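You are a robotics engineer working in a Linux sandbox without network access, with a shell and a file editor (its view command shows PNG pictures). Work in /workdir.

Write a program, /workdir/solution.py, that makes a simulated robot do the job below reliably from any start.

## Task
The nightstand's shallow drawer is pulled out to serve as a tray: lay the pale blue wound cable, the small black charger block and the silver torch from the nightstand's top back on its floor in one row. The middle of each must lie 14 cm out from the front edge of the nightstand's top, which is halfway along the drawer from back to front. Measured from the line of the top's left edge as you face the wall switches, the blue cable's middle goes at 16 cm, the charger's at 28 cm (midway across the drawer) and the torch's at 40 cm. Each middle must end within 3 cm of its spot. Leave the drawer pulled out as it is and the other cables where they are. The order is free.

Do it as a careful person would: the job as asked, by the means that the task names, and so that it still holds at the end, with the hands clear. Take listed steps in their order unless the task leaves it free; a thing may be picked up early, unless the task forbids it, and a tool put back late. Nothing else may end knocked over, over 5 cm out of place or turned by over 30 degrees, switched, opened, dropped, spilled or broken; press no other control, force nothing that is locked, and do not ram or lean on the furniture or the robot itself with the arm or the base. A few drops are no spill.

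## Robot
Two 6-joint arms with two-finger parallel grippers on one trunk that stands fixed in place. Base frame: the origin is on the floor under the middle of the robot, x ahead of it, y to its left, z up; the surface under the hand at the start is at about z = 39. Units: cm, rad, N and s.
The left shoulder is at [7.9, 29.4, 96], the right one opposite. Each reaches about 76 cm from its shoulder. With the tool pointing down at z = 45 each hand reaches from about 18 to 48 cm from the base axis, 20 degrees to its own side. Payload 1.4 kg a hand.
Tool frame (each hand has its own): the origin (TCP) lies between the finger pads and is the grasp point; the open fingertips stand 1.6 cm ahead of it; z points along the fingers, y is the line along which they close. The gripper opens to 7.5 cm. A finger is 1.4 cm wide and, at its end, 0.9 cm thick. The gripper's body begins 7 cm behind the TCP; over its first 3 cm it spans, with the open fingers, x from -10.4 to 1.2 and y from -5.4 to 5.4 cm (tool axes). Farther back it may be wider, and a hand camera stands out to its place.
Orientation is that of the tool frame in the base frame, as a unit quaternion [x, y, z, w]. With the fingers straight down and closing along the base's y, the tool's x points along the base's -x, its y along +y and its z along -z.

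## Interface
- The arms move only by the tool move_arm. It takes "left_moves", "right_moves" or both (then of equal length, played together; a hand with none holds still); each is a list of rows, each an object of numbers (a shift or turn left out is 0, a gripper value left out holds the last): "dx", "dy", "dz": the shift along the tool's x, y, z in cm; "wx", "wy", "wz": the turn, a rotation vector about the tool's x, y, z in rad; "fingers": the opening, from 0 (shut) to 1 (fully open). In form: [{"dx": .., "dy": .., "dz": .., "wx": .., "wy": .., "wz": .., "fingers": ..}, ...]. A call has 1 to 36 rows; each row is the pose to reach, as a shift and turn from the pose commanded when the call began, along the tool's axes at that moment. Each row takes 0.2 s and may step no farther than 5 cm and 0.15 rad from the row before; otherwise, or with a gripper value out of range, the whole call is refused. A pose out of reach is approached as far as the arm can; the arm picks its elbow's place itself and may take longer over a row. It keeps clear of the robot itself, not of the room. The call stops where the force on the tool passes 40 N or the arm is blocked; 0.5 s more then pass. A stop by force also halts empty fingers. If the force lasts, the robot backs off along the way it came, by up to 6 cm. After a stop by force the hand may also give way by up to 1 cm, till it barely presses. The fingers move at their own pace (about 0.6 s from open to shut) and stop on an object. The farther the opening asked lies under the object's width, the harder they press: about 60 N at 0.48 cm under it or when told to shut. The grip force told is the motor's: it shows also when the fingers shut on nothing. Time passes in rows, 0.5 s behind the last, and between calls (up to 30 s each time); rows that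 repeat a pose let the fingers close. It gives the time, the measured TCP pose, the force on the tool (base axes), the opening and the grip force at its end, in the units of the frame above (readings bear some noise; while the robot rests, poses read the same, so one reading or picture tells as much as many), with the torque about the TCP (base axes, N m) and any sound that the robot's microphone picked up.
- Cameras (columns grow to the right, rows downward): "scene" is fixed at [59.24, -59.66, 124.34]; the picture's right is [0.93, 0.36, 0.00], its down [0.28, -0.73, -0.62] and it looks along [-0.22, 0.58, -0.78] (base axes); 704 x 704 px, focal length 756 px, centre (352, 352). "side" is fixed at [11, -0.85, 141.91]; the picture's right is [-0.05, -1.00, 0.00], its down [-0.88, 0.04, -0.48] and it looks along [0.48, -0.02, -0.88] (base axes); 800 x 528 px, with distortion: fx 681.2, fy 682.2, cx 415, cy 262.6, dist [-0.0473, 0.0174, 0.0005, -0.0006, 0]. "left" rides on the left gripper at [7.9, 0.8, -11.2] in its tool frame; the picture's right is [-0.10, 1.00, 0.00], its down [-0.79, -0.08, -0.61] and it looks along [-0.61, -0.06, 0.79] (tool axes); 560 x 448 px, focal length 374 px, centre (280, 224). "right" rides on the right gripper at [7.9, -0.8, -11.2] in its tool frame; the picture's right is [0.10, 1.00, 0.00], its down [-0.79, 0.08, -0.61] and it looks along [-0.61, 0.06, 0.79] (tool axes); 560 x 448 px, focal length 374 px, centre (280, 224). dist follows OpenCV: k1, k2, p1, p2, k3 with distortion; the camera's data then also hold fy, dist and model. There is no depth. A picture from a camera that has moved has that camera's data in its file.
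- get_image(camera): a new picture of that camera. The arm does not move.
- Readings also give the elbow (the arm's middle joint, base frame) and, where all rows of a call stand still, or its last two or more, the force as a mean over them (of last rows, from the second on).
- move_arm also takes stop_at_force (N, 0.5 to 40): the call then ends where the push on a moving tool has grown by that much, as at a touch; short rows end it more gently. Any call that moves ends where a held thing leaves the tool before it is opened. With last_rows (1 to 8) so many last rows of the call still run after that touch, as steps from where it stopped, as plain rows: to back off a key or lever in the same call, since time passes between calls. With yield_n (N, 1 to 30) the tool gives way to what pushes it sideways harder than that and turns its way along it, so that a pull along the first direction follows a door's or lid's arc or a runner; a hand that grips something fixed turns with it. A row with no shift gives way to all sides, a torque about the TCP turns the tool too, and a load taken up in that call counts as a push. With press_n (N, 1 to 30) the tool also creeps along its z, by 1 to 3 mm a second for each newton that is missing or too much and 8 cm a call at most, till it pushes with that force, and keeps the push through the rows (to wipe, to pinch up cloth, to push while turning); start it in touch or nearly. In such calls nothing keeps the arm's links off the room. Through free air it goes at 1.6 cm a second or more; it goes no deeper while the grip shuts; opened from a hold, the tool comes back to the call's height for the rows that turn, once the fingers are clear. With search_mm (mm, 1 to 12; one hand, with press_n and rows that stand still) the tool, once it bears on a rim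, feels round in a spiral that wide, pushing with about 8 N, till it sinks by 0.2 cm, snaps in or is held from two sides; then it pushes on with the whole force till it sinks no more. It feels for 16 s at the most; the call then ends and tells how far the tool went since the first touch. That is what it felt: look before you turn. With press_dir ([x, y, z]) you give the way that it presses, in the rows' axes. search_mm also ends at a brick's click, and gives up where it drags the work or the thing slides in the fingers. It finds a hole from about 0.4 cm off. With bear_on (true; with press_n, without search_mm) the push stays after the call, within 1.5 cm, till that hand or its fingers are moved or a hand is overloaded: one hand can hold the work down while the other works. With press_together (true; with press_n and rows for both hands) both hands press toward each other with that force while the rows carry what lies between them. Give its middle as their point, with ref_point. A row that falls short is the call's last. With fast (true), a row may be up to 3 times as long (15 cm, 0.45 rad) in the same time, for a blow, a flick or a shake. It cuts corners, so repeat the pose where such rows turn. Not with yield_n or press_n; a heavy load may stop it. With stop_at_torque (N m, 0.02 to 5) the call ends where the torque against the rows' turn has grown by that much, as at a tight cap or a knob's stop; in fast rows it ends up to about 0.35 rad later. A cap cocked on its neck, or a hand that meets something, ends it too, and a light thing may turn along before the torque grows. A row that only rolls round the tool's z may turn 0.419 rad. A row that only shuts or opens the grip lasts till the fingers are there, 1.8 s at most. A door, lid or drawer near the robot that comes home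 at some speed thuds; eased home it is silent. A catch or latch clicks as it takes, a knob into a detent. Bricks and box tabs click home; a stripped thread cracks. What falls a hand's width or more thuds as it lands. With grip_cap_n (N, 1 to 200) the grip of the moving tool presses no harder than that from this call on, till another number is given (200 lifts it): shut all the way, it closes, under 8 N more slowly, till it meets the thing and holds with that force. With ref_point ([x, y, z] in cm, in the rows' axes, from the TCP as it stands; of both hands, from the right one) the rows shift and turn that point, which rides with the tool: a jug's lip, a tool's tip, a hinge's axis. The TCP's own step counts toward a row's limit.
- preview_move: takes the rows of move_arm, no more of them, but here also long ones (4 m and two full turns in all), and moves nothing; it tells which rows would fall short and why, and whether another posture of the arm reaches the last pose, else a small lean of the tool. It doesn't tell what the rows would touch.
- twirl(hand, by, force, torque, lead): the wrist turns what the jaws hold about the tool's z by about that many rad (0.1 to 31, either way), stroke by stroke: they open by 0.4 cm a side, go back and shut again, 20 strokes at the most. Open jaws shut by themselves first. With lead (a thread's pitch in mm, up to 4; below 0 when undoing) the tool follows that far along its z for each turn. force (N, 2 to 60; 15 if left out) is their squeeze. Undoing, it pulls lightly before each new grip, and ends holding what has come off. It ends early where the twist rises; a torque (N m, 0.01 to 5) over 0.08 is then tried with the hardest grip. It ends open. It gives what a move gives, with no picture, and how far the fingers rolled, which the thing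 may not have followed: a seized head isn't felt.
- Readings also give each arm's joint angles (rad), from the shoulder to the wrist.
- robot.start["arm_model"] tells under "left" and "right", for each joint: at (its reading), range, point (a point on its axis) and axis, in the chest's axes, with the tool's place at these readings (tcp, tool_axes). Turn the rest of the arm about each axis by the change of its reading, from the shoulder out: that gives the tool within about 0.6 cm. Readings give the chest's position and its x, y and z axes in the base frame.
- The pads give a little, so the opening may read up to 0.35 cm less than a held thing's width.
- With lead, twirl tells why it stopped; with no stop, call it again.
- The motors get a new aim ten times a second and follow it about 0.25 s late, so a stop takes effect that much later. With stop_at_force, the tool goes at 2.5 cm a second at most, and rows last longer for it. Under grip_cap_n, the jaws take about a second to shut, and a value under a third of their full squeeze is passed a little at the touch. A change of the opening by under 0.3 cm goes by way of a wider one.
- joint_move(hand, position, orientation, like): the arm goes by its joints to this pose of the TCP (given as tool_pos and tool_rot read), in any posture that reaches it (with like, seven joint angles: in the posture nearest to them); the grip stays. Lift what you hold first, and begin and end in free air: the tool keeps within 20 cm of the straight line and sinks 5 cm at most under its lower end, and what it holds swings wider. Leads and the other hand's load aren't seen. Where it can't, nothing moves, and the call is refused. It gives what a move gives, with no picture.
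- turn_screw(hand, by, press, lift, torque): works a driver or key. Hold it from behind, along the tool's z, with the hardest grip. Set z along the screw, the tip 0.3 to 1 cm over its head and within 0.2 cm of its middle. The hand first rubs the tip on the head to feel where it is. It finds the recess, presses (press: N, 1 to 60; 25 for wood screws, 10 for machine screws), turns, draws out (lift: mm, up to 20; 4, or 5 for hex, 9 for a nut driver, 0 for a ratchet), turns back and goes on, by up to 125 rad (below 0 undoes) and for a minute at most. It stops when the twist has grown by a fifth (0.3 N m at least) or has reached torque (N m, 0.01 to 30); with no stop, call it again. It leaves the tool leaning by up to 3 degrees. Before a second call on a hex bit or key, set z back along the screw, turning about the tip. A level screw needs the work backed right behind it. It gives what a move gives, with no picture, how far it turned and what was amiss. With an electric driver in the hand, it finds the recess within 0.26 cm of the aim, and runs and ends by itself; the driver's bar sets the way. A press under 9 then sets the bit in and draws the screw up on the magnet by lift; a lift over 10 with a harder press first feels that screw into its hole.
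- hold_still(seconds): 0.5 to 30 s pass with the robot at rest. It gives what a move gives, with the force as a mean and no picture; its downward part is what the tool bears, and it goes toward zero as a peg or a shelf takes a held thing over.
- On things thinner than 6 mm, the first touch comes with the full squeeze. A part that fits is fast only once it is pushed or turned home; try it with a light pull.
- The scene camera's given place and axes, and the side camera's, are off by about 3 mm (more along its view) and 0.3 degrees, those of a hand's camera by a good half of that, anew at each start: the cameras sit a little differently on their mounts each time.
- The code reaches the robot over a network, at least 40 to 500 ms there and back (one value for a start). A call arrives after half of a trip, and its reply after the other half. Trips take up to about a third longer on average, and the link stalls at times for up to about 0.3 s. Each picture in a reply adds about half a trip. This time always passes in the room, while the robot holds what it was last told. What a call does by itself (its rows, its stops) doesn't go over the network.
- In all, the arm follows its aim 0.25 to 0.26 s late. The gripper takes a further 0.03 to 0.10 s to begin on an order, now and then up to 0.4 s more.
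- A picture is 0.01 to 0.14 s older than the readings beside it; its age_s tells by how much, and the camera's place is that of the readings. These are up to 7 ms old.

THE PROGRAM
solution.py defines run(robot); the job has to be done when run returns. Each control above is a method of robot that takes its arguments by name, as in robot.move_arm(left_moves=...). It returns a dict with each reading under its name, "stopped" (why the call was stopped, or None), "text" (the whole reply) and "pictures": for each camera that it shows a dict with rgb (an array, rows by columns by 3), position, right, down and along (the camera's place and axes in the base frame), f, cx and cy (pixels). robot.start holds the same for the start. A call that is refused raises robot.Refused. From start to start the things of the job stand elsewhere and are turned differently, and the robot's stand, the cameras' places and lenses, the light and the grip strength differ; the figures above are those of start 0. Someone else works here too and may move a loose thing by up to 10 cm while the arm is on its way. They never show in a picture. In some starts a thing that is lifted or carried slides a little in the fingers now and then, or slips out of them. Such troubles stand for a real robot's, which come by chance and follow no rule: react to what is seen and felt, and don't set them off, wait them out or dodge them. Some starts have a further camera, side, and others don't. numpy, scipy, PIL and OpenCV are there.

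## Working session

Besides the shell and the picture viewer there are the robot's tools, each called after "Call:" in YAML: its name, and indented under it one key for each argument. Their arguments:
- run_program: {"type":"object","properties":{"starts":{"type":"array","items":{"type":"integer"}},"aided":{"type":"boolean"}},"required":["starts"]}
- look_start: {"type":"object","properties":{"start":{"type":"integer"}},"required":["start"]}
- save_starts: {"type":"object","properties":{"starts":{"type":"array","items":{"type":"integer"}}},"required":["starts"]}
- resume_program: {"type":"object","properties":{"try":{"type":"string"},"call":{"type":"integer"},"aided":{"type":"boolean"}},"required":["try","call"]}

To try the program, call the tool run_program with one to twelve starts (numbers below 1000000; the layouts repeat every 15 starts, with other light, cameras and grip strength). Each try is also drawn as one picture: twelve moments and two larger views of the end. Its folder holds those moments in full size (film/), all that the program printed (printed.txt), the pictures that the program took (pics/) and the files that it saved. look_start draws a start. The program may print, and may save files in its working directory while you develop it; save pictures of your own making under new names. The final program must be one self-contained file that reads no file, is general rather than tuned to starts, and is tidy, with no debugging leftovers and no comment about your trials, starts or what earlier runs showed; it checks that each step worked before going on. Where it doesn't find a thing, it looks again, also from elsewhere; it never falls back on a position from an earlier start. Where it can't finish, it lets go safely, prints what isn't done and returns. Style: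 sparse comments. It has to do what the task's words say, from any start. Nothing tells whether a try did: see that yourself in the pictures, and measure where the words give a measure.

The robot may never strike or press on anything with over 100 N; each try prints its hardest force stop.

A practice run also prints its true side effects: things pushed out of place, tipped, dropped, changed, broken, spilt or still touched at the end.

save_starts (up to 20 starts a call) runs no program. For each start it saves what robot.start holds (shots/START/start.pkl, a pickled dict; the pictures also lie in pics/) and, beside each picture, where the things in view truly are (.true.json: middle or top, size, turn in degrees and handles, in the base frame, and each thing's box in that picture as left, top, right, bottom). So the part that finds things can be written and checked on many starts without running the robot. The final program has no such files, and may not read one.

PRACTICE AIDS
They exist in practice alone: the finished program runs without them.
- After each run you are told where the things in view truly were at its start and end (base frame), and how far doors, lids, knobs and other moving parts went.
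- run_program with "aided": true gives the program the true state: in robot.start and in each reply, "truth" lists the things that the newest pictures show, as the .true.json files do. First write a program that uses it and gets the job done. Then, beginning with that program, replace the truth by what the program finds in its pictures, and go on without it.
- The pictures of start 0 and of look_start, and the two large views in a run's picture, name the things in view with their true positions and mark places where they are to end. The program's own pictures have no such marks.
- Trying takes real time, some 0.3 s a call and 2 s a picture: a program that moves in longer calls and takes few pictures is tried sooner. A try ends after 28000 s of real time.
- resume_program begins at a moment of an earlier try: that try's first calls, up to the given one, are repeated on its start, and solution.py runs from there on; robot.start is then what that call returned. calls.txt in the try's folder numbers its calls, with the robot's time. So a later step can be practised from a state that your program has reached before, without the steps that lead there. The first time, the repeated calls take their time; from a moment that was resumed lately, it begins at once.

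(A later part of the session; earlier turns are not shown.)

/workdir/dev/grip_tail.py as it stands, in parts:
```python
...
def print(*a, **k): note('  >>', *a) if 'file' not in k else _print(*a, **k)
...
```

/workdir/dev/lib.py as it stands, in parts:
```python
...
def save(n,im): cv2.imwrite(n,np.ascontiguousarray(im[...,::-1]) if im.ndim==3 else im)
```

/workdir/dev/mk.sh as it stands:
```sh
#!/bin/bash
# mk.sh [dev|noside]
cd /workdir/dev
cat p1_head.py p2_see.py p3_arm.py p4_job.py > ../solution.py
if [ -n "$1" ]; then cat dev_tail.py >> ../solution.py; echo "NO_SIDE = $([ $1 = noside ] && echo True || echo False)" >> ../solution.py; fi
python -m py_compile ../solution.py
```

Call:
run_program:
  starts: [120003,120004,120005,120006,120007,120008,120009,120010,120011,120012,120013,120014]

```text
start 120003: the program ran to its end; ended at 290 s after 175 calls; force stops 0; side effects: none; picture: runs/064_start120003/film.png
truly, at the start (base frame, cm): charger middle [51.7, 7.0, 53.1], turned -90.0 degrees; nightstand drawer top [33.0, 0.0, 39.0], turned -90.0 degrees; torch middle [69.7, -25.2, 54.2], turned 0.0 degrees; wound cable middle [50.9, 16.3, 52.9], turned 28.0 degrees; wound cable middle [55.4, -7.1, 53.4], turned -139.0 degrees; small plug middle [56.8, 0.4, 52.3], turned 123.0 degrees; wound cable middle [41.8, -17.9, 40.1], turned -90.0 degrees; wide plug middle [68.3, -13.2, 52.4], turned -171.0 degrees; nightstand drawer middle [35.0, 0.0, 41.9], slid to 30.0 (shut 0.0, open 30.0); handset middle [31.4, -57.7, 60.6], turned -90.0 degrees; telephone line middle [61.9, -47.9, 54.4]
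truly, at the end (base frame, cm): charger middle [33.4, 0.3, 40.1], turned -134.0 degrees; nightstand drawer top [33.0, 0.0, 39.0], turned -90.0 degrees; torch middle [32.7, -11.0, 41.2], turned 35.0 degrees; wound cable middle [33.3, 11.9, 39.9], turned 7.0 degrees; handset cord middle [7.2, -63.3, 55.9]; star key middle [27.3, -63.4, 58.5], slid to -0.0 (shut 0.0, open 0.2); zero key middle [27.3, -65.6, 58.5], slid to -0.0 (shut 0.0, open 0.2); hash key middle [27.3, -67.8, 58.5], slid to -0.0 (shut 0.0, open 0.2); seven key middle [29.7, -63.4, 58.5], slid to -0.0 (shut 0.0, open 0.2); handset middle [31.4, -57.7, 60.6], turned -90.0 degrees; eight key middle [29.7, -65.6, 58.5], slid to -0.0 (shut 0.0, open 0.2); nine key middle [29.7, -67.8, 58.5], slid to -0.0 (shut 0.0, open 0.2); four key middle [32.1, -63.4, 58.5], slid to -0.0 (shut 0.0, open 0.2); five key middle [32.1, -65.6, 58.5], slid to -0.0 (shut 0.0, open 0.2); six key middle [32.1, -67.8, 58.5], slid to -0.0 (shut 0.0, open 0.2); telephone middle [31.5, -62.5, 57.1], turned -90.0 degrees
truly, parts that move: nightstand drawer slides from 0 (shut) to 300 (open) mm: 300 at the start, 299.8 to 300 on the way, 299.9 at the end; star key slides from 0 (shut) to 2 (open) mm: -0 at the start, -0 to -0 on the way, -0 at the end; zero key slides from 0 (shut) to 2 (open) mm: -0 at the start, -0 to -0 on the way, -0 at the end; hash key slides from 0 (shut) to 2 (open) mm: -0 at the start, -0 to -0 on the way, -0 at the end; seven key slides from 0 (shut) to 2 (open) mm: -0 at the start, -0 to -0 on the way, -0 at the end; eight key slides from 0 (shut) to 2 (open) mm: -0 at the start, -0 to -0 on the way, -0 at the end; nine key slides from 0 (shut) to 2 (open) mm: -0 at the start, -0 to -0 on the way, -0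 at the end; four key slides from 0 (shut) to 2 (open) mm: -0 at the start, -0 to -0 on the way, -0 at the end
Done: the torch lies 0.9 cm from its spot.
Done: the cable lies 0.4 cm from its spot.
Done: the charger lies 0.5 cm from its spot.

start 120004: the program ran to its end; ended at 242 s after 169 calls; force stops 0; side effects: none; picture: runs/064_start120004/film.png
truly, at the start (base frame, cm): charger middle [56.7, 7.0, 53.1], turned -90.0 degrees; nightstand drawer top [38.0, 0.0, 39.0], turned -90.0 degrees; torch middle [65.3, -18.3, 54.2], turned 0.0 degrees; wound cable middle [58.0, 19.9, 52.9], turned 103.0 degrees; wound cable middle [60.4, -7.1, 53.4], turned -139.0 degrees; small plug middle [61.8, 0.3, 52.3], turned 123.0 degrees; nightstand drawer middle [40.0, 0.0, 41.9], slid to 30.0 (shut 0.0, open 30.0); wound cable middle [46.8, -17.9, 40.1], turned -90.0 degrees; wide plug middle [73.3, -13.2, 52.4], turned -171.0 degrees
truly, at the end (base frame, cm): charger middle [37.9, 0.5, 40.1], turned -149.0 degrees; nightstand drawer top [38.0, 0.0, 39.0], turned -90.0 degrees; torch middle [38.8, -11.4, 41.2], turned 27.0 degrees; wound cable middle [39.2, 13.2, 39.9], turned 103.0 degrees; handset cord middle [12.2, -63.3, 55.9]; handset middle [36.4, -57.7, 60.6], turned -90.0 degrees; telephone middle [36.5, -62.5, 57.1], turned -90.0 degrees
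truly, parts that move: nightstand drawer slides from 0 (shut) to 300 (open) mm: 300 at the start, 300 to 300 on the way, 300 at the end; night light switch turns from -4 (shut) to 4 (open) degrees: -4.5 at the start, -4.5 to -4.5 on the way, -4.5 at the end; window bed lamp switch turns from -4 (shut) to 4 (open) degrees: -4.5 at the start, -4.5 to -4.5 on the way, -4.5 at the end; wall bed lamp switch turns from -4 (shut) to 4 (open) degrees: -4.5 at the start, -4.5 to -4.5 on the way, -4.5 at the end; room light switch turns from -4 (shut) to 4 (open) degrees: 4.5 at the start, 4.5 to 4.5 on the way, 4.5 at the end
Done: the torch lies 0.9 cm from its spot.
Done: the cable lies 1.6 cm from its spot.
Done: the charger lies 0.5 cm from its spot.

start 120005: the program ran to its end; ended at 307 s after 178 calls; force stops 0; side effects: none; picture: runs/064_start120005/film.png
truly, at the start (base frame, cm): charger middle [51.7, 12.0, 53.1], turned -90.0 degrees; nightstand drawer top [33.0, 5.0, 39.0], turned -90.0 degrees; torch middle [65.4, -19.4, 54.2], turned 0.0 degrees; wound cable middle [53.7, 20.5, 52.9], turned -78.0 degrees; small plug middle [56.8, 5.4, 52.3], turned 123.0 degrees; wound cable middle [55.4, -2.1, 53.4], turned -139.0 degrees; nightstand drawer middle [35.0, 5.0, 41.9], slid to 30.0 (shut 0.0, open 30.0); wound cable middle [41.8, -12.9, 40.1], turned -90.0 degrees
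truly, at the end (base frame, cm): charger middle [32.6, 6.2, 40.1], turned -116.0 degrees; nightstand drawer top [33.0, 5.0, 39.0], turned -90.0 degrees; torch middle [33.3, -6.9, 41.2], turned 32.0 degrees; wound cable middle [33.4, 16.4, 39.9], turned -61.0 degrees; handset cord middle [7.2, -58.3, 55.9]; hash key middle [27.3, -62.8, 58.5], slid to -0.0 (shut 0.0, open 0.2); zero key middle [27.3, -60.6, 58.5], slid to -0.0 (shut 0.0, open 0.2); star key middle [27.3, -58.4, 58.5], slid to -0.0 (shut 0.0, open 0.2); nine key middle [29.7, -62.8, 58.5], slid to -0.0 (shut 0.0, open 0.2); eight key middle [29.7, -60.6, 58.5], slid to -0.0 (shut 0.0, open 0.2); seven key middle [29.7, -58.4, 58.5], slid to -0.0 (shut 0.0, open 0.2); handset middle [31.4, -52.7, 60.6], turned -90.0 degrees; six key middle [32.1, -62.8, 58.5], slid to -0.0 (shut 0.0, open 0.2); five key middle [32.1, -60.6, 58.5], slid to -0.0 (shut 0.0, open 0.2); four key middle [32.1, -58.4, 58.5], slid to -0.0 (shut 0.0, open 0.2); telephone middle [31.5, -57.5, 57.1], turned -90.0 degrees
truly, parts that move: nightstand drawer slides from 0 (shut) to 300 (open) mm: 300 at the start, 299.9 to 300 on the way, 300 at the end; hash key slides from 0 (shut) to 2 (open) mm: -0 at the start, -0 to -0 on the way, -0 at the end; zero key slides from 0 (shut) to 2 (open) mm: -0 at the start, -0 to -0 on the way, -0 at the end; star key slides from 0 (shut) to 2 (open) mm: -0 at the start, -0 to -0 on the way, -0 at the end; nine key slides from 0 (shut) to 2 (open) mm: -0 at the start, -0 to -0 on the way, -0 at the end; eight key slides from 0 (shut) to 2 (open) mm: -0 at the start, -0 to -0 on the way, -0 at the end; seven key slides from 0 (shut) to 2 (open) mm: -0 at the start, -0 to -0 on the way, -0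 at the end; six key slides from 0 (shut) to 2 (open) mm: -0 at the start, -0 to -0 on the way, -0 at the end
The torch does not lie as the survey showed.
Done: the torch lies 0.4 cm from its spot.
Done: the cable lies 0.8 cm from its spot.
Done: the charger lies 1.7 cm from its spot.

start 120006: the program ran to its end; ended at 368 s after 192 calls; force stops 0; side effects: none; picture: runs/064_start120006/film.png
truly, at the start (base frame, cm): charger middle [56.7, 2.0, 53.1], turned -90.0 degrees; nightstand drawer top [38.0, -5.0, 39.0], turned -90.0 degrees; torch middle [67.4, -30.6, 54.2], turned 0.0 degrees; wound cable middle [58.7, 12.4, 52.9], turned 166.0 degrees; wound cable middle [60.4, -12.1, 53.4], turned -139.0 degrees; wound cable middle [46.8, -22.9, 40.1], turned -90.0 degrees; small plug middle [61.8, -4.7, 52.3], turned 123.0 degrees; handset middle [36.4, -62.7, 60.6], turned -90.0 degrees; nightstand drawer middle [40.0, -5.0, 41.9], slid to 30.0 (shut 0.0, open 30.0); wide plug middle [73.3, -18.2, 52.4], turned -171.0 degrees
truly, at the end (base frame, cm): charger middle [37.6, -4.4, 40.1], turned -149.0 degrees; nightstand drawer top [38.0, -5.0, 39.0], turned -90.0 degrees; torch middle [38.5, -16.4, 41.2], turned 27.0 degrees; wound cable middle [37.5, 8.1, 39.9], turned -134.0 degrees; handset cord middle [12.2, -68.3, 55.9]; star key middle [32.3, -68.4, 58.5], slid to -0.0 (shut 0.0, open 0.2); zero key middle [32.3, -70.6, 58.5], slid to -0.0 (shut 0.0, open 0.2); hash key middle [32.3, -72.8, 58.5], slid to -0.0 (shut 0.0, open 0.2); handset middle [36.4, -62.7, 60.6], turned -90.0 degrees; seven key middle [34.7, -68.4, 58.5], slid to -0.0 (shut 0.0, open 0.2); eight key middle [34.7, -70.6, 58.5], slid to -0.0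 (shut 0.0, open 0.2); nine key middle [34.7, -72.8, 58.5], slid to -0.0 (shut 0.0, open 0.2)
truly, parts that move: nightstand drawer slides from 0 (shut) to 300 (open) mm: 300 at the start, 299.9 to 300 on the way, 299.9 at the end; star key slides from 0 (shut) to 2 (open) mm: -0 at the start, -0 to -0 on the way, -0 at the end; zero key slides from 0 (shut) to 2 (open) mm: -0 at the start, -0 to -0 on the way, -0 at the end; hash key slides from 0 (shut) to 2 (open) mm: -0 at the start, -0 to -0 on the way, -0 at the end; seven key slides from 0 (shut) to 2 (open) mm: -0 at the start, -0 to -0 on the way, -0 at the end; eight key slides from 0 (shut) to 2 (open) mm: -0 at the start, -0 to -0 on the way, -0 at the end; nine key slides from 0 (shut) to 2 (open) mm: -0 at the start, -0 to -0 on the way, -0 at the end; night light switch turns from -4 (shut) to 4 (open) degrees: -4.5 at the start, -4.5 to -4.5 on the way, -4.5 at the end
The right arm was stopped: stopped in row 14 (right hand): the held thing left the tool; the commanded pose is now the measured one
The fingers got no firm hold of the torch.
Done: the torch lies 0.9 cm from its spot.
Done: the cable lies 1.2 cm from its spot.
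Done: the charger lies 0.9 cm from its spot.

start 120007: the program ran to its end; ended at 274 s after 173 calls; force stops 0; side effects: none; picture: runs/064_start120007/film.png
truly, at the start (base frame, cm): charger middle [56.7, 7.0, 53.1], turned -90.0 degrees; nightstand drawer top [38.0, 0.0, 39.0], turned -90.0 degrees; torch middle [66.8, -22.0, 54.2], turned 0.0 degrees; wound cable middle [58.0, 15.1, 52.9], turned 128.0 degrees; wound cable middle [60.4, -7.1, 53.4], turned -139.0 degrees; small plug middle [61.8, 0.3, 52.3], turned 123.0 degrees; wound cable middle [46.8, -17.9, 40.1], turned -90.0 degrees; nightstand drawer middle [40.0, 0.0, 41.9], slid to 30.0 (shut 0.0, open 30.0); wide plug middle [73.3, -13.2, 52.4], turned -171.0 degrees; handset middle [36.4, -57.7, 60.6], turned -90.0 degrees; nightstand drawer ring middle [20.8, 0.0, 43.5], turned to 0.0 degrees (shut 0.0, open 100.0)
truly, at the end (base frame, cm): charger middle [37.8, 0.5, 40.1], turned -140.0 degrees; nightstand drawer top [38.0, 0.0, 39.0], turned -90.0 degrees; torch middle [38.8, -11.2, 41.2], turned 28.0 degrees; wound cable middle [38.4, 12.4, 39.9], turned 134.0 degrees; handset cord middle [12.2, -63.3, 55.9]; star key middle [32.3, -63.4, 58.5], slid to -0.0 (shut 0.0, open 0.2); zero key middle [32.3, -65.6, 58.5], slid to -0.0 (shut 0.0, open 0.2); hash key middle [32.3, -67.8, 58.5], slid to -0.0 (shut 0.0, open 0.2); seven key middle [34.7, -63.4, 58.5], slid to -0.0 (shut 0.0, open 0.2); eight key middle [34.7, -65.6, 58.5], slid to -0.0 (shut 0.0, open 0.2); handset middle [36.4, -57.7, 60.6], turned -90.0 degrees; nine key middle [34.7, -67.8, 58.5], slid to -0.0 (shut 0.0, open 0.2); four key middle [37.1, -63.4, 58.5], slid to -0.0 (shut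 0.0, open 0.2); five key middle [37.1, -65.6, 58.5], slid to -0.0 (shut 0.0, open 0.2)
truly, parts that move: nightstand drawer slides from 0 (shut) to 300 (open) mm: 300 at the start, 299.9 to 300 on the way, 300 at the end; nightstand drawer ring turns from 0 (shut) to 100 (open) degrees: 0 at the start, 0 to 0 on the way, 0 at the end; star key slides from 0 (shut) to 2 (open) mm: -0 at the start, -0 to -0 on the way, -0 at the end; zero key slides from 0 (shut) to 2 (open) mm: -0 at the start, -0 to -0 on the way, -0 at the end; hash key slides from 0 (shut) to 2 (open) mm: -0 at the start, -0 to -0 on the way, -0 at the end; seven key slides from 0 (shut) to 2 (open) mm: -0 at the start, -0 to -0 on the way, -0 at the end; eight key slides from 0 (shut) to 2 (open) mm: -0 at the start, -0 to -0 on the way, -0 at the end; nine key slides from 0 (shut) to 2 (open) mm: -0 at the start, -0 to -0 on the way, -0 at the end
Done: the torch lies 1.1 cm from its spot.
Done: the cable lies 0.6 cm from its spot.
Done: the charger lies 0.7 cm from its spot.

start 120008: the program ran to its end; ended at 290 s after 177 calls; force stops 0; side effects: none; picture: runs/064_start120008/film.png
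truly, at the start (base frame, cm): charger middle [51.7, 12.0, 53.1], turned -90.0 degrees; nightstand drawer top [33.0, 5.1, 39.0], turned -90.0 degrees; torch middle [64.1, -16.0, 54.2], turned 0.0 degrees; wound cable middle [53.4, 22.2, 52.9], turned 125.0 degrees; wound cable middle [55.4, -2.1, 53.4], turned -139.0 degrees; small plug middle [56.8, 5.4, 52.3], turned 123.0 degrees; wound cable middle [41.8, -12.9, 40.1], turned -90.0 degrees; nightstand drawer middle [35.0, 5.1, 41.9], slid to 30.0 (shut 0.0, open 30.0); wide plug middle [68.3, -8.2, 52.4], turned -171.0 degrees; nightstand drawer ring middle [15.8, 5.1, 43.5], turned to 0.0 degrees (shut 0.0, open 100.0)
truly, at the end (base frame, cm): charger middle [33.5, 4.2, 40.1], turned -123.0 degrees; nightstand drawer top [33.0, 5.1, 39.0], turned -90.0 degrees; torch middle [33.2, -6.2, 41.2], turned 30.0 degrees; wound cable middle [33.9, 17.7, 39.9], turned 132.0 degrees; handset cord middle [7.2, -58.3, 55.9]; telephone middle [31.5, -57.5, 57.1], turned -90.0 degrees
truly, parts that move: nightstand drawer slides from 0 (shut) to 300 (open) mm: 300 at the start, 300 to 300 on the way, 300 at the end; nightstand drawer ring turns from 0 (shut) to 100 (open) degrees: 0 at the start, 0 to 0 on the way, 0 at the end; night light switch turns from -4 (shut) to 4 (open) degrees: -4.5 at the start, -4.5 to -4.5 on the way, -4.5 at the end; window bed lamp switch turns from -4 (shut) to 4 (open) degrees: -4.5 at the start, -4.5 to -4.5 on the way, -4.5 at the end; wall bed lamp switch turns from -4 (shut) to 4 (open) degrees: -4.5 at the start, -4.5 to -4.5 on the way, -4.5 at the end; room light switch turns from -4 (shut) to 4 (open) degrees: 4.5 at the start, 4.5 to 4.5 on the way, 4.5 at the end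; please clean switch turns from -4 (shut) to 4 (open) degrees: -4.5 at the start, -4.5 to -4.5 on the way, -4.5 at the end; hall light switch turns from -4 (shut) to 4 (open) degrees: 4.5 at the start, 4.5 to 4.5 on the way, 4.5 at the end
Done: the torch lies 0.7 cm from its spot.
Done: the cable lies 1.2 cm from its spot.
Done: the charger lies 0.7 cm from its spot.

start 120009: the program ran to its end; ended at 306 s after 169 calls; force stops 0; side effects: none; picture: runs/064_start120009/film.png
truly, at the start (base frame, cm): charger middle [56.7, 12.0, 53.1], turned -90.0 degrees; nightstand drawer top [38.0, 5.1, 39.0], turned -90.0 degrees; torch middle [62.3, -11.5, 54.2], turned 0.0 degrees; wound cable middle [58.7, 20.9, 52.9], turned 130.0 degrees; wound cable middle [60.4, -2.1, 53.4], turned -139.0 degrees; small plug middle [61.8, 5.4, 52.3], turned 123.0 degrees; wound cable middle [46.8, -12.9, 40.1], turned -90.0 degrees; nightstand drawer middle [40.0, 5.1, 41.9], slid to 30.0 (shut 0.0, open 30.0); wide plug middle [73.3, -8.2, 52.4], turned -171.0 degrees
truly, at the end (base frame, cm): charger middle [38.4, 5.2, 40.1], turned -139.0 degrees; nightstand drawer top [38.0, 5.1, 39.0], turned -90.0 degrees; torch middle [38.4, -6.2, 41.2], turned 40.0 degrees; wound cable middle [38.6, 17.9, 39.9], turned 136.0 degrees; handset cord middle [12.2, -58.3, 55.9]; zero key middle [32.3, -60.6, 58.5], slid to -0.0 (shut 0.0, open 0.2); star key middle [32.3, -58.4, 58.5], slid to -0.0 (shut 0.0, open 0.2); eight key middle [34.7, -60.6, 58.5], slid to -0.0 (shut 0.0, open 0.2); seven key middle [34.7, -58.4, 58.5], slid to -0.0 (shut 0.0, open 0.2)
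truly, parts that move: nightstand drawer slides from 0 (shut) to 300 (open) mm: 300 at the start, 299.8 to 300 on the way, 299.8 at the end; zero key slides from 0 (shut) to 2 (open) mm: -0 at the start, -0 to -0 on the way, -0 at the end; star key slides from 0 (shut) to 2 (open) mm: -0 at the start, -0 to -0 on the way, -0 at the end; eight key slides from 0 (shut) to 2 (open) mm: -0 at the start, -0 to -0 on the way, -0 at the end; seven key slides from 0 (shut) to 2 (open) mm: -0 at the start, -0 to -0 on the way, -0 at the end
Done: the torch lies 0.8 cm from its spot.
Done: the cable lies 0.9 cm from its spot.
Done: the charger lies 0.4 cm from its spot.

start 120010: the program ran to its end; ended at 260 s after 175 calls; force stops 0; side effects: none; picture: runs/064_start120010/film.png
truly, at the start (base frame, cm): charger middle [56.7, 7.0, 53.1], turned -90.0 degrees; nightstand drawer top [38.0, 0.1, 39.0], turned -90.0 degrees; torch middle [69.7, -26.1, 54.2], turned 0.0 degrees; wound cable middle [57.4, 19.6, 52.9], turned -10.0 degrees; wound cable middle [60.4, -7.1, 53.4], turned -139.0 degrees; wound cable middle [46.8, -17.9, 40.1], turned -90.0 degrees; small plug middle [61.8, 0.4, 52.3], turned 123.0 degrees; wide plug middle [73.3, -13.2, 52.4], turned -171.0 degrees; handset middle [36.4, -57.7, 60.6], turned -90.0 degrees; telephone line middle [66.9, -47.9, 54.4]; nightstand drawer middle [40.0, 0.1, 41.9], slid to 30.0 (shut 0.0, open 30.0); telephone middle [36.5, -62.5, 57.1], turned -90.0 degrees
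truly, at the end (base frame, cm): charger middle [38.3, 0.0, 40.1], turned -144.0 degrees; nightstand drawer top [38.1, 0.1, 39.0], turned -90.0 degrees; torch middle [38.7, -11.5, 41.2], turned 29.0 degrees; wound cable middle [38.9, 11.5, 39.9], turned 40.0 degrees; handset cord middle [12.2, -63.3, 55.9]; zero key middle [32.3, -65.6, 58.5], slid to -0.0 (shut 0.0, open 0.2); hash key middle [32.3, -67.8, 58.5], slid to -0.0 (shut 0.0, open 0.2); eight key middle [34.7, -65.6, 58.5], slid to -0.0 (shut 0.0, open 0.2); handset middle [36.4, -57.7, 60.6], turned -90.0 degrees; nine key middle [34.7, -67.8, 58.5], slid to -0.0 (shut 0.0, open 0.2); five key middle [37.1, -65.6, 58.5], slid to -0.0 (shut 0.0, open 0.2); six key middle [37.1, -67.8, 58.5], slid to -0.0 (shut 0.0, open 0.2)
truly, parts that move: nightstand drawer slides from 0 (shut) to 300 (open) mm: 300 at the start, 298.1 to 300 on the way, 298.6 at the end; zero key slides from 0 (shut) to 2 (open) mm: -0 at the start, -0 to -0 on the way, -0 at the end; hash key slides from 0 (shut) to 2 (open) mm: -0 at the start, -0 to -0 on the way, -0 at the end; eight key slides from 0 (shut) to 2 (open) mm: -0 at the start, -0 to -0 on the way, -0 at the end; nine key slides from 0 (shut) to 2 (open) mm: -0 at the start, -0 to -0 on the way, -0 at the end; five key slides from 0 (shut) to 2 (open) mm: -0 at the start, -0 to -0 on the way, -0 at the end; night light switch turns from -4 (shut) to 4 (open) degrees: -4.5 at the start, -4.5 to -4.5 on the way, -4.5 at the end; window bed lamp switch turns from -4 (shut) to 4 (open) degrees: -4.5 at the start, -4.5 to -4.5 on the way, -4.5 at the end
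Done: the torch lies 0.6 cm from its spot.
Done: the cable lies 1.0 cm from its spot.
Done: the charger lies 0.2 cm from its spot.

start 120011: the program ran to its end; ended at 301 s after 184 calls; force stops 0; side effects: none; picture: runs/064_start120011/film.png
truly, at the start (base frame, cm): charger middle [51.7, 2.0, 53.1], turned -90.0 degrees; nightstand drawer top [33.0, -5.0, 39.0], turned -90.0 degrees; torch middle [61.7, -29.4, 54.2], turned 0.0 degrees; wound cable middle [53.2, 10.8, 52.9], turned -121.0 degrees; wound cable middle [55.4, -12.1, 53.4], turned -139.0 degrees; small plug middle [56.8, -4.6, 52.3], turned 123.0 degrees; nightstand drawer middle [35.0, -5.0, 41.9], slid to 30.0 (shut 0.0, open 30.0); wound cable middle [41.8, -22.9, 40.1], turned -90.0 degrees; wide plug middle [68.3, -18.2, 52.4], turned -171.0 degrees; nightstand drawer ring middle [15.8, -5.0, 43.5], turned to 0.0 degrees (shut 0.0, open 100.0)
truly, at the end (base frame, cm): charger middle [33.5, -5.1, 40.1], turned -162.0 degrees; nightstand drawer top [33.0, -5.0, 39.0], turned -90.0 degrees; torch middle [33.2, -16.9, 41.2], turned 35.0 degrees; wound cable middle [33.3, 8.0, 39.9], turned -81.0 degrees; handset cord middle [7.2, -68.3, 55.9]; star key middle [27.3, -68.4, 58.5], slid to -0.0 (shut 0.0, open 0.2); handset middle [31.4, -62.7, 60.6], turned -90.0 degrees; zero key middle [27.3, -70.6, 58.5], slid to -0.0 (shut 0.0, open 0.2); hash key middle [27.3, -72.8, 58.5], slid to -0.0 (shut 0.0, open 0.2); seven key middle [29.7, -68.4, 58.5], slid to -0.0 (shut 0.0, open 0.2); eight key middle [29.7, -70.6, 58.5], slid to -0.0 (shut 0.0, open 0.2); nine key middle [29.7, -72.8, 58.5], slid to -0.0 (shut 0.0, open 0.2); four key middle [32.1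, -68.4, 58.5], slid to -0.0 (shut 0.0, open 0.2); telephone middle [31.5, -67.5, 57.1], turned -90.0 degrees; five key middle [32.1, -70.6, 58.5], slid to -0.0 (shut 0.0, open 0.2); six key middle [32.1, -72.8, 58.5], slid to -0.0 (shut 0.0, open 0.2)
truly, parts that move: nightstand drawer slides from 0 (shut) to 300 (open) mm: 300 at the start, 300 to 300 on the way, 300 at the end; nightstand drawer ring turns from 0 (shut) to 100 (open) degrees: 0 at the start, 0 to 0 on the way, 0 at the end; star key slides from 0 (shut) to 2 (open) mm: -0 at the start, -0 to -0 on the way, -0 at the end; zero key slides from 0 (shut) to 2 (open) mm: -0 at the start, -0 to -0 on the way, -0 at the end; hash key slides from 0 (shut) to 2 (open) mm: -0 at the start, -0 to -0 on the way, -0 at the end; seven key slides from 0 (shut) to 2 (open) mm: -0 at the start, -0 to -0 on the way, -0 at the end; eight key slides from 0 (shut) to 2 (open) mm: -0 at the start, -0 to -0 on the way, -0 at the end; nine key slides from 0 (shut) to 2 (open) mm: -0 at the start, -0 to -0 on the way, -0 at the end
The torch does not lie as the survey showed.
Done: the torch lies 0.3 cm from its spot.
Done: the cable lies 0.9 cm from its spot.
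Done: the charger lies 0.6 cm from its spot.

start 120012: the program ran to its end; ended at 253 s after 178 calls; force stops 0; side effects: none; picture: runs/064_start120012/film.png
truly, at the start (base frame, cm): charger middle [56.7, 12.0, 53.1], turned -90.0 degrees; nightstand drawer top [38.0, 5.0, 39.0], turned -90.0 degrees; torch middle [67.6, -17.1, 54.2], turned 0.0 degrees; wound cable middle [58.6, 22.3, 52.9], turned 85.0 degrees; wound cable middle [60.4, -2.1, 53.4], turned -139.0 degrees; small plug middle [61.8, 5.3, 52.3], turned 123.0 degrees; wound cable middle [46.8, -12.9, 40.1], turned -90.0 degrees; nightstand drawer middle [40.0, 5.0, 41.9], slid to 30.0 (shut 0.0, open 30.0)
truly, at the end (base frame, cm): charger middle [37.7, 5.8, 40.1], turned -138.0 degrees; nightstand drawer top [38.0, 5.0, 39.0], turned -90.0 degrees; torch middle [38.8, -5.8, 41.2], turned 37.0 degrees; wound cable middle [38.6, 17.8, 39.9], turned 127.0 degrees; handset cord middle [12.2, -58.3, 55.9]
truly, parts that move: nightstand drawer slides from 0 (shut) to 300 (open) mm: 300 at the start, 299.9 to 300 on the way, 299.9 at the end; night light switch turns from -4 (shut) to 4 (open) degrees: -4.5 at the start, -4.5 to -4.5 on the way, -4.5 at the end; window bed lamp switch turns from -4 (shut) to 4 (open) degrees: -4.5 at the start, -4.5 to -4.5 on the way, -4.5 at the end; wall bed lamp switch turns from -4 (shut) to 4 (open) degrees: -4.5 at the start, -4.5 to -4.5 on the way, -4.5 at the end; please clean switch turns from -4 (shut) to 4 (open) degrees: -4.5 at the start, -4.5 to -4.5 on the way, -4.5 at the end; do not disturb switch turns from -4 (shut) to 4 (open) degrees: -4.5 at the start, -4.5 to -4.5 on the way, -4.5 at the end;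 hall light switch turns from -4 (shut) to 4 (open) degrees: 4.5 at the start, 4.5 to 4.5 on the way, 4.5 at the end; room light switch turns from -4 (shut) to 4 (open) degrees: 4.5 at the start, 4.5 to 4.5 on the way, 4.5 at the end
Done: the torch lies 1.6 cm from its spot.
Done: the cable lies 1.0 cm from its spot.
Done: the charger lies 1.1 cm from its spot.

start 120013: the program ran to its end; ended at 245 s after 173 calls; force stops 0; side effects: none; picture: runs/064_start120013/film.png
truly, at the start (base frame, cm): charger middle [56.7, 2.0, 53.1], turned -90.0 degrees; nightstand drawer top [38.0, -5.0, 39.0], turned -90.0 degrees; torch middle [69.0, -25.8, 54.2], turned 0.0 degrees; wound cable middle [55.1, 14.6, 52.9], turned -180.0 degrees; wound cable middle [60.4, -12.1, 53.4], turned -139.0 degrees; small plug middle [61.8, -4.7, 52.3], turned 123.0 degrees; nightstand drawer middle [40.0, -5.0, 41.9], slid to 30.0 (shut 0.0, open 30.0); wound cable middle [46.8, -22.9, 40.1], turned -90.0 degrees
truly, at the end (base frame, cm): charger middle [37.7, -4.3, 40.1], turned -142.0 degrees; nightstand drawer top [38.0, -5.0, 39.0], turned -90.0 degrees; torch middle [37.8, -16.0, 41.2], turned 29.0 degrees; wound cable middle [37.9, 8.0, 39.9], turned 161.0 degrees; handset cord middle [12.2, -68.3, 55.9]; star key middle [32.3, -68.4, 58.5], slid to -0.0 (shut 0.0, open 0.2); zero key middle [32.3, -70.6, 58.5], slid to -0.0 (shut 0.0, open 0.2); hash key middle [32.3, -72.8, 58.5], slid to -0.0 (shut 0.0, open 0.2); handset middle [36.4, -62.7, 60.6], turned -90.0 degrees; seven key middle [34.7, -68.4, 58.5], slid to -0.0 (shut 0.0, open 0.2); eight key middle [34.7, -70.6, 58.5], slid to -0.0 (shut 0.0, open 0.2); nine key middle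 [34.7, -72.8, 58.5], slid to -0.0 (shut 0.0, open 0.2)
truly, parts that move: nightstand drawer slides from 0 (shut) to 300 (open) mm: 300 at the start, 299.6 to 300 on the way, 299.6 at the end; star key slides from 0 (shut) to 2 (open) mm: -0 at the start, -0 to -0 on the way, -0 at the end; zero key slides from 0 (shut) to 2 (open) mm: -0 at the start, -0 to -0 on the way, -0 at the end; hash key slides from 0 (shut) to 2 (open) mm: -0 at the start, -0 to -0 on the way, -0 at the end; seven key slides from 0 (shut) to 2 (open) mm: -0 at the start, -0 to -0 on the way, -0 at the end; eight key slides from 0 (shut) to 2 (open) mm: -0 at the start, -0 to -0 on the way, -0 at the end; nine key slides from 0 (shut) to 2 (open) mm: -0 at the start, -0 to -0 on the way, -0 at the end; four key slides from 0 (shut) to 2 (open) mm: -0 at the start, -0 to -0 on the way, -0 at the end
Done: the torch lies 0.8 cm from its spot.
Done: the cable lies 0.8 cm from its spot.
Done: the charger lies 0.8 cm from its spot.

start 120014: the program ran to its end; ended at 507 s after 311 calls; force stops 0; side effects: none; picture: runs/064_start120014/film.png
truly, at the start (base frame, cm): charger middle [61.7, 7.0, 53.1], turned -90.0 degrees; nightstand drawer top [43.0, 0.0, 39.0], turned -90.0 degrees; torch middle [67.7, -22.6, 54.2], turned 0.0 degrees; wound cable middle [60.5, 15.8, 52.9], turned -83.0 degrees; wound cable middle [65.4, -7.1, 53.4], turned -139.0 degrees; nightstand drawer middle [45.0, 0.0, 41.9], slid to 30.0 (shut 0.0, open 30.0); wound cable middle [51.8, -17.9, 40.1], turned -90.0 degrees; small plug middle [66.8, 0.3, 52.3], turned 123.0 degrees
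truly, at the end (base frame, cm): charger middle [43.2, -0.1, 40.1], turned -141.0 degrees; nightstand drawer top [43.0, 0.0, 39.0], turned -90.0 degrees; torch middle [44.4, -10.5, 41.2], turned 35.0 degrees; wound cable middle [43.0, 13.4, 39.9], turned -146.0 degrees; handset cord middle [17.2, -63.3, 55.9]
truly, parts that move: nightstand drawer slides from 0 (shut) to 300 (open) mm: 300 at the start, 299.9 to 300 on the way, 299.9 at the end; hall light switch turns from -4 (shut) to 4 (open) degrees: 4.5 at the start, 4.5 to 4.5 on the way, 4.5 at the end; please clean switch turns from -4 (shut) to 4 (open) degrees: -4.5 at the start, -4.5 to -4.5 on the way, -4.5 at the end; night light switch turns from -4 (shut) to 4 (open) degrees: -4.5 at the start, -4.5 to -4.5 on the way, -4.5 at the end; window bed lamp switch turns from -4 (shut) to 4 (open) degrees: -4.5 at the start, -4.5 to -4.5 on the way, -4.5 at the end; wall bed lamp switch turns from -4 (shut) to 4 (open) degrees: -4.5 at the start, -4.5 to -4.5 on the way, -4.5 at the end; one key slides from 0 (shut) to 2 (open) mm: -0 at the start, -0 to -0 on the way, -0 at the end
The torch does not lie as the survey showed.
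The fingers got no firm hold of the cable.
The left arm was stopped: stopped in row 4 (left hand): the held thing left the tool; the commanded pose is now the measured one
The fingers got no firm hold of the cable.
The fingers got no firm hold of the cable.
Done: the torch lies 1.9 cm from its spot.
Done: the cable lies 1.3 cm from its spot.
Done: the charger lies 0.2 cm from its spot.
```

```bash
cd /workdir/runs; python - <<'E'
import numpy as np
R={120003:((33,0),(33.4,.3),(32.7,-11),(33.3,11.9)),120004:((38,0),(37.9,.5),(38.8,-11.4),(39.2,13.2)),120005:((33,5),(32.6,6.2),(33.3,-6.9),(33.4,16.4)),
120006:((38,-5),(37.6,-4.4),(38.5,-16.4),(37.5,8.1)),120007:((38,0),(37.8,.5),(38.8,-11.2),(38.4,12.4)),120008:((33,5.1),(33.5,4.2),(33.2,-6.2),(33.9,17.7)),
120009:((38,5.1),(38.4,5.2),(38.4,-6.2),(38.6,17.9)),120010:((38,.1),(38.3,0),(38.7,-11.5),(38.9,11.5)),120011:((33,-5),(33.5,-5.1),(33.2,-16.9),(33.3,8)),
120012:((38,5),(37.7,5.8),(38.8,-5.8),(38.6,17.8)),120013:((38,-5),(37.7,-4.3),(37.8,-16),(37.9,8)),120014:((43,0),(43.2,-.1),(44.4,-10.5),(43,13.4))}
for s,(d,c,t,k) in R.items():
    d=np.array(d); print(s,*('%.1f'%np.linalg.norm(np.array(p)-d-(0,o)) for p,o in((c,0),(t,-12),(k,12))))
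E
ls 064_start120014 064_start120014/pics; grep -n 'get_image' 064_start120014/calls.txt | cut -c1-120
```

```text
120003 0.5 1.0 0.3
120004 0.5 1.0 1.7
120005 1.3 0.3 0.7
120006 0.7 0.8 1.2
120007 0.5 1.1 0.6
120008 1.0 0.7 1.1
120009 0.4 0.8 1.0
120010 0.3 0.8 1.1
120011 0.5 0.2 1.0
120012 0.9 1.4 1.0
120013 0.8 1.0 1.0
120014 0.2 2.1 1.4
064_start120014:
calls.txt
film
film.png
pics
printed.txt
solution.py

064_start120014/pics:
000_left.json
000_left.png
000_right.json
000_right.png
000_scene.json
000_scene.png
000_side.json
000_side.png
006_scene.json
006_scene.png
007_side.json
007_side.png
012_right.json
012_right.png
019_scene.json
019_scene.png
020_side.json
020_side.png
025_right.json
025_right.png
028_right.json
028_right.png
064_scene.json
064_scene.png
065_side.json
065_side.png
070_right.json
070_right.png
074_right.json
074_right.png
111_scene.json
111_scene.png
112_side.json
112_side.png
117_right.json
117_right.png
120_right.json
120_right.png
157_scene.json
157_scene.png
158_side.json
158_side.png
162_left.json
162_left.png
166_left.json
166_left.png
195_scene.json
195_scene.png
196_side.json
196_side.png
200_left.json
200_left.png
203_left.json
203_left.png
219_scene.json
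219_scene.png
220_side.json
220_side.png
224_left.json
224_left.png
227_left.json
227_left.png
249_scene.json
249_scene.png
250_side.json
250_side.png
253_left.json
253_left.png
255_left.json
255_left.png
260_right.json
260_right.png
263_right.json
263_right.png
270_left.json
270_left.png
273_left.json
273_left.png
291_scene.json
291_scene.png
292_side.json
292_side.png
295_left.json
295_left.png
297_left.json
297_left.png
302_right.json
302_right.png
304_right.json
304_right.png
312_left.json
312_left.png
315_left.json
315_left.png
352_scene.json
352_scene.png
353_side.json
353_side.png
5:5 8.0 s get_image
6:6 8.4 s get_image
10:10 21.0 s get_image
15:15 29.3 s get_image
16:16 29.6 s get_image
20:20 38.9 s get_image
23:23 41.7 s get_image
52:52 81.3 s get_image
53:53 81.6 s get_image
57:57 91.7 s get_image
60:60 94.8 s get_image
90:90 141.4 s get_image
91:91 141.7 s get_image
95:95 153.2 s get_image
98:98 156.1 s get_image
130:130 198.6 s get_image
131:131 199.0 s get_image
135:135 208.7 s get_image
138:138 211.7 s get_image
164:164 252.4 s get_image
165:165 252.7 s get_image
169:169 262.9 s get_image
172:172 265.8 s get_image
186:186 288.4 s get_image
187:187 288.7 s get_image
191:191 299.1 s get_image
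194:194 302.1 s get_image
214:214 333.2 s get_image
215:215 333.5 s get_image
218:218 338.0 s get_image
220:220 340.6 s get_image
225:225 349.4 s get_image
227:227 352.0 s get_image
233:233 377.3 s get_image
236:236 380.2 s get_image
253:253 406.9 s get_image
254:254 407.2 s get_image
257:257 411.6 s get_image
259:259 414.4 s get_image
264:264 423.2 s get_image
266:266 425.8 s get_image
273:273 449.7 s get_image
276:276 452.6 s get_image
310:310 506.1 s get_image
311:311 506.4 s get_image
```

View /workdir/runs/064_start120014/film.png

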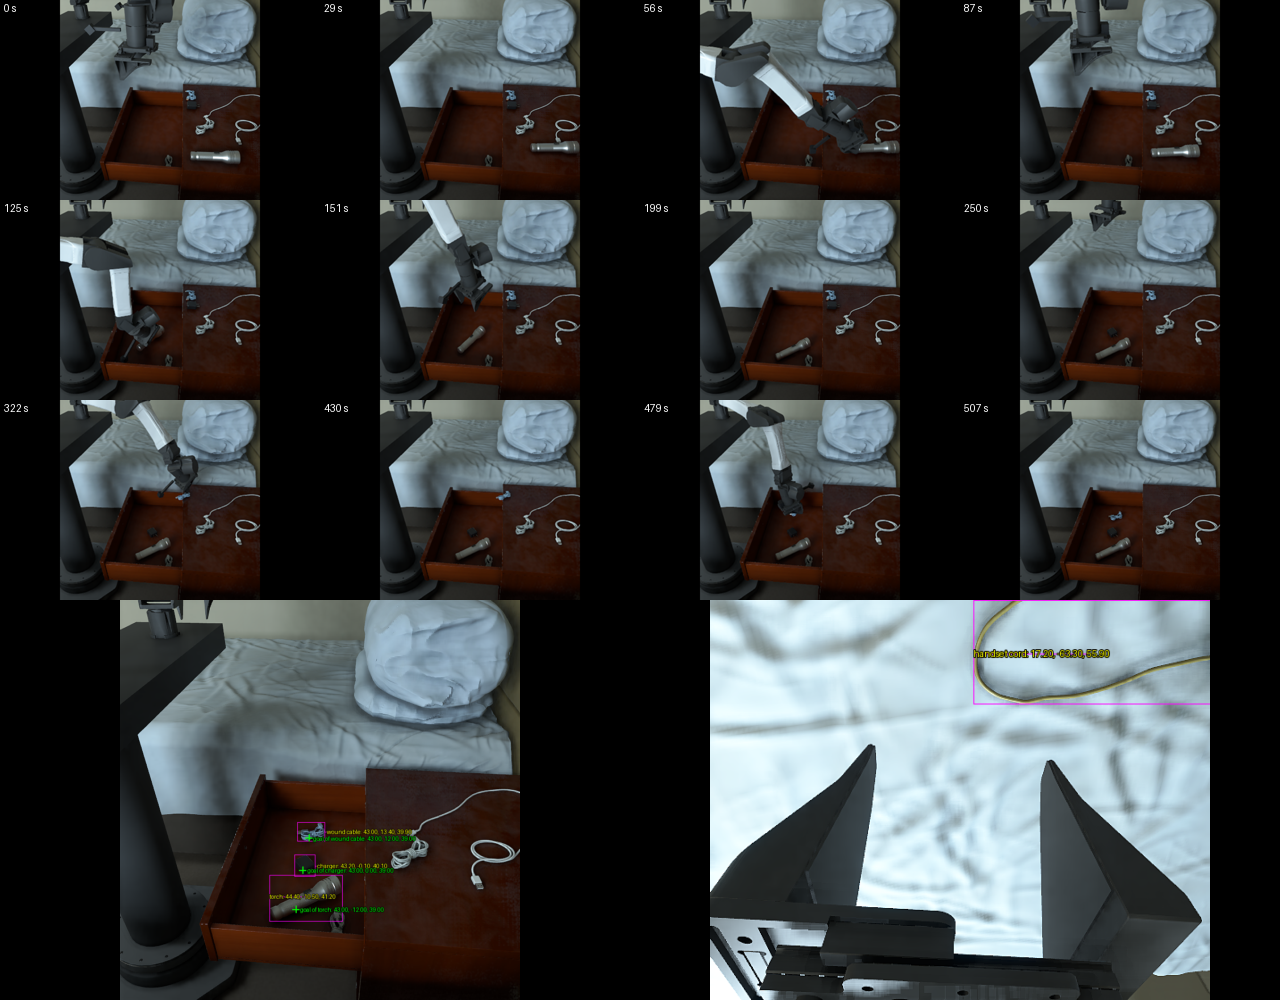

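```bash
cd /workdir/runs/064_start120014; python - <<'E'
from PIL import Image
n=['203','227','273','315']
m=Image.new('RGB',(1120,896))
for i,k in enumerate(n): m.paste(Image.open(f'pics/{k}_left.png'),(560*(i%2),448*(i//2)))
m.save('/tmp/cab.png')
E
sed -n '172,182p;194,206p' calls.txt | cut -c1-200; cat pics/203_left.json | head -40 | tr -d '\n ' | cut -c1-500
```

```text
172 265.8 s get_image
173 267.1 s move_arm
174 268.2 s move_arm
175 269.3 s move_arm
176 270.4 s move_arm
177 271.5 s move_arm
178 272.6 s move_arm
179 273.7 s move_arm
180 278.3 s move_arm
181 280.6 s move_arm
182 281.7 s move_arm
194 302.1 s get_image
195 303.3 s move_arm
196 304.4 s move_arm
197 305.5 s move_arm
198 306.6 s move_arm
199 307.7 s move_arm
200 308.8 s move_arm
201 309.9 s move_arm
202 310.9 s move_arm
203 312.0 s move_arm
204 313.1 s move_arm
205 314.2 s move_arm
206 318.3 s move_arm
{"position":[52.28,26.69,63.98],"right":[0.7518,0.6485,0.1194],"down":[0.1657,-0.3611,0.9176],"along":[0.6382,-0.6701,-0.3789],"f":374.0,"cx":280.0,"cy":224.0,"age_s":0.024}
```

View /tmp/cab.png

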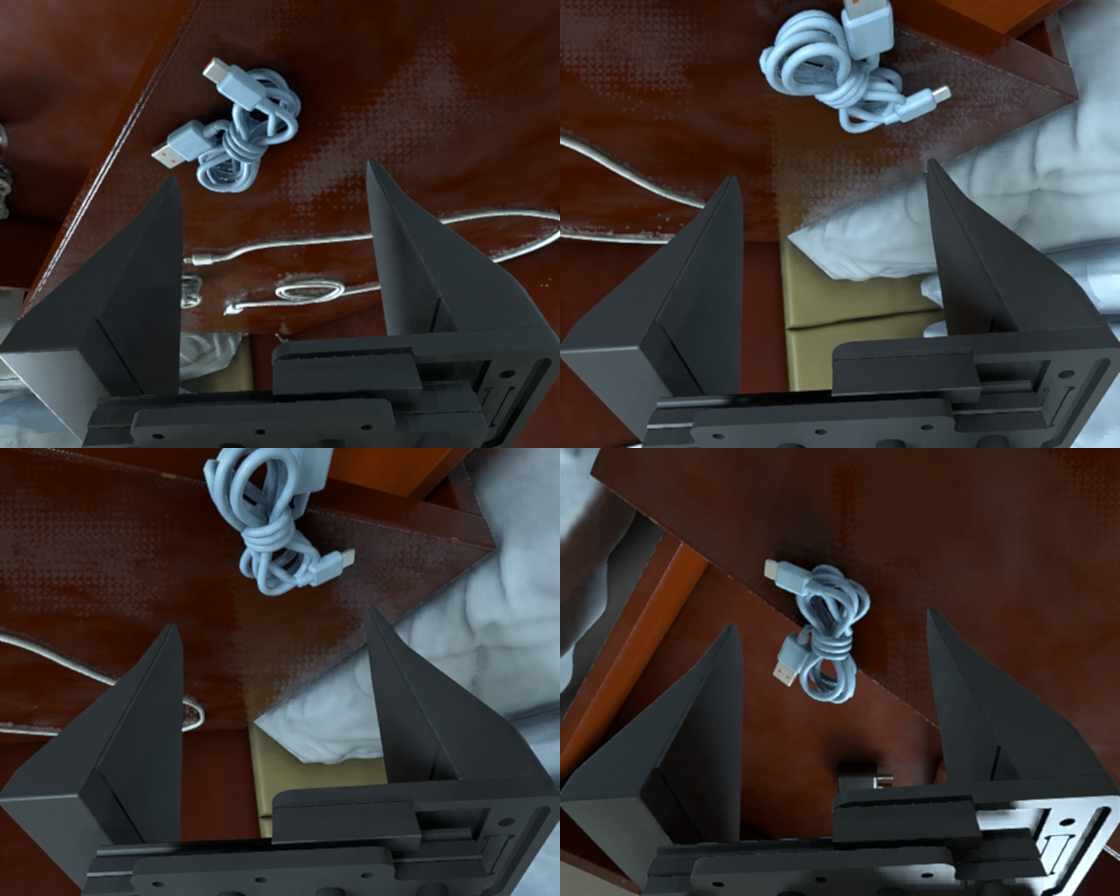

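```bash
cd /workdir/dev; ./mk.sh dev
```

```text
(no output)
```

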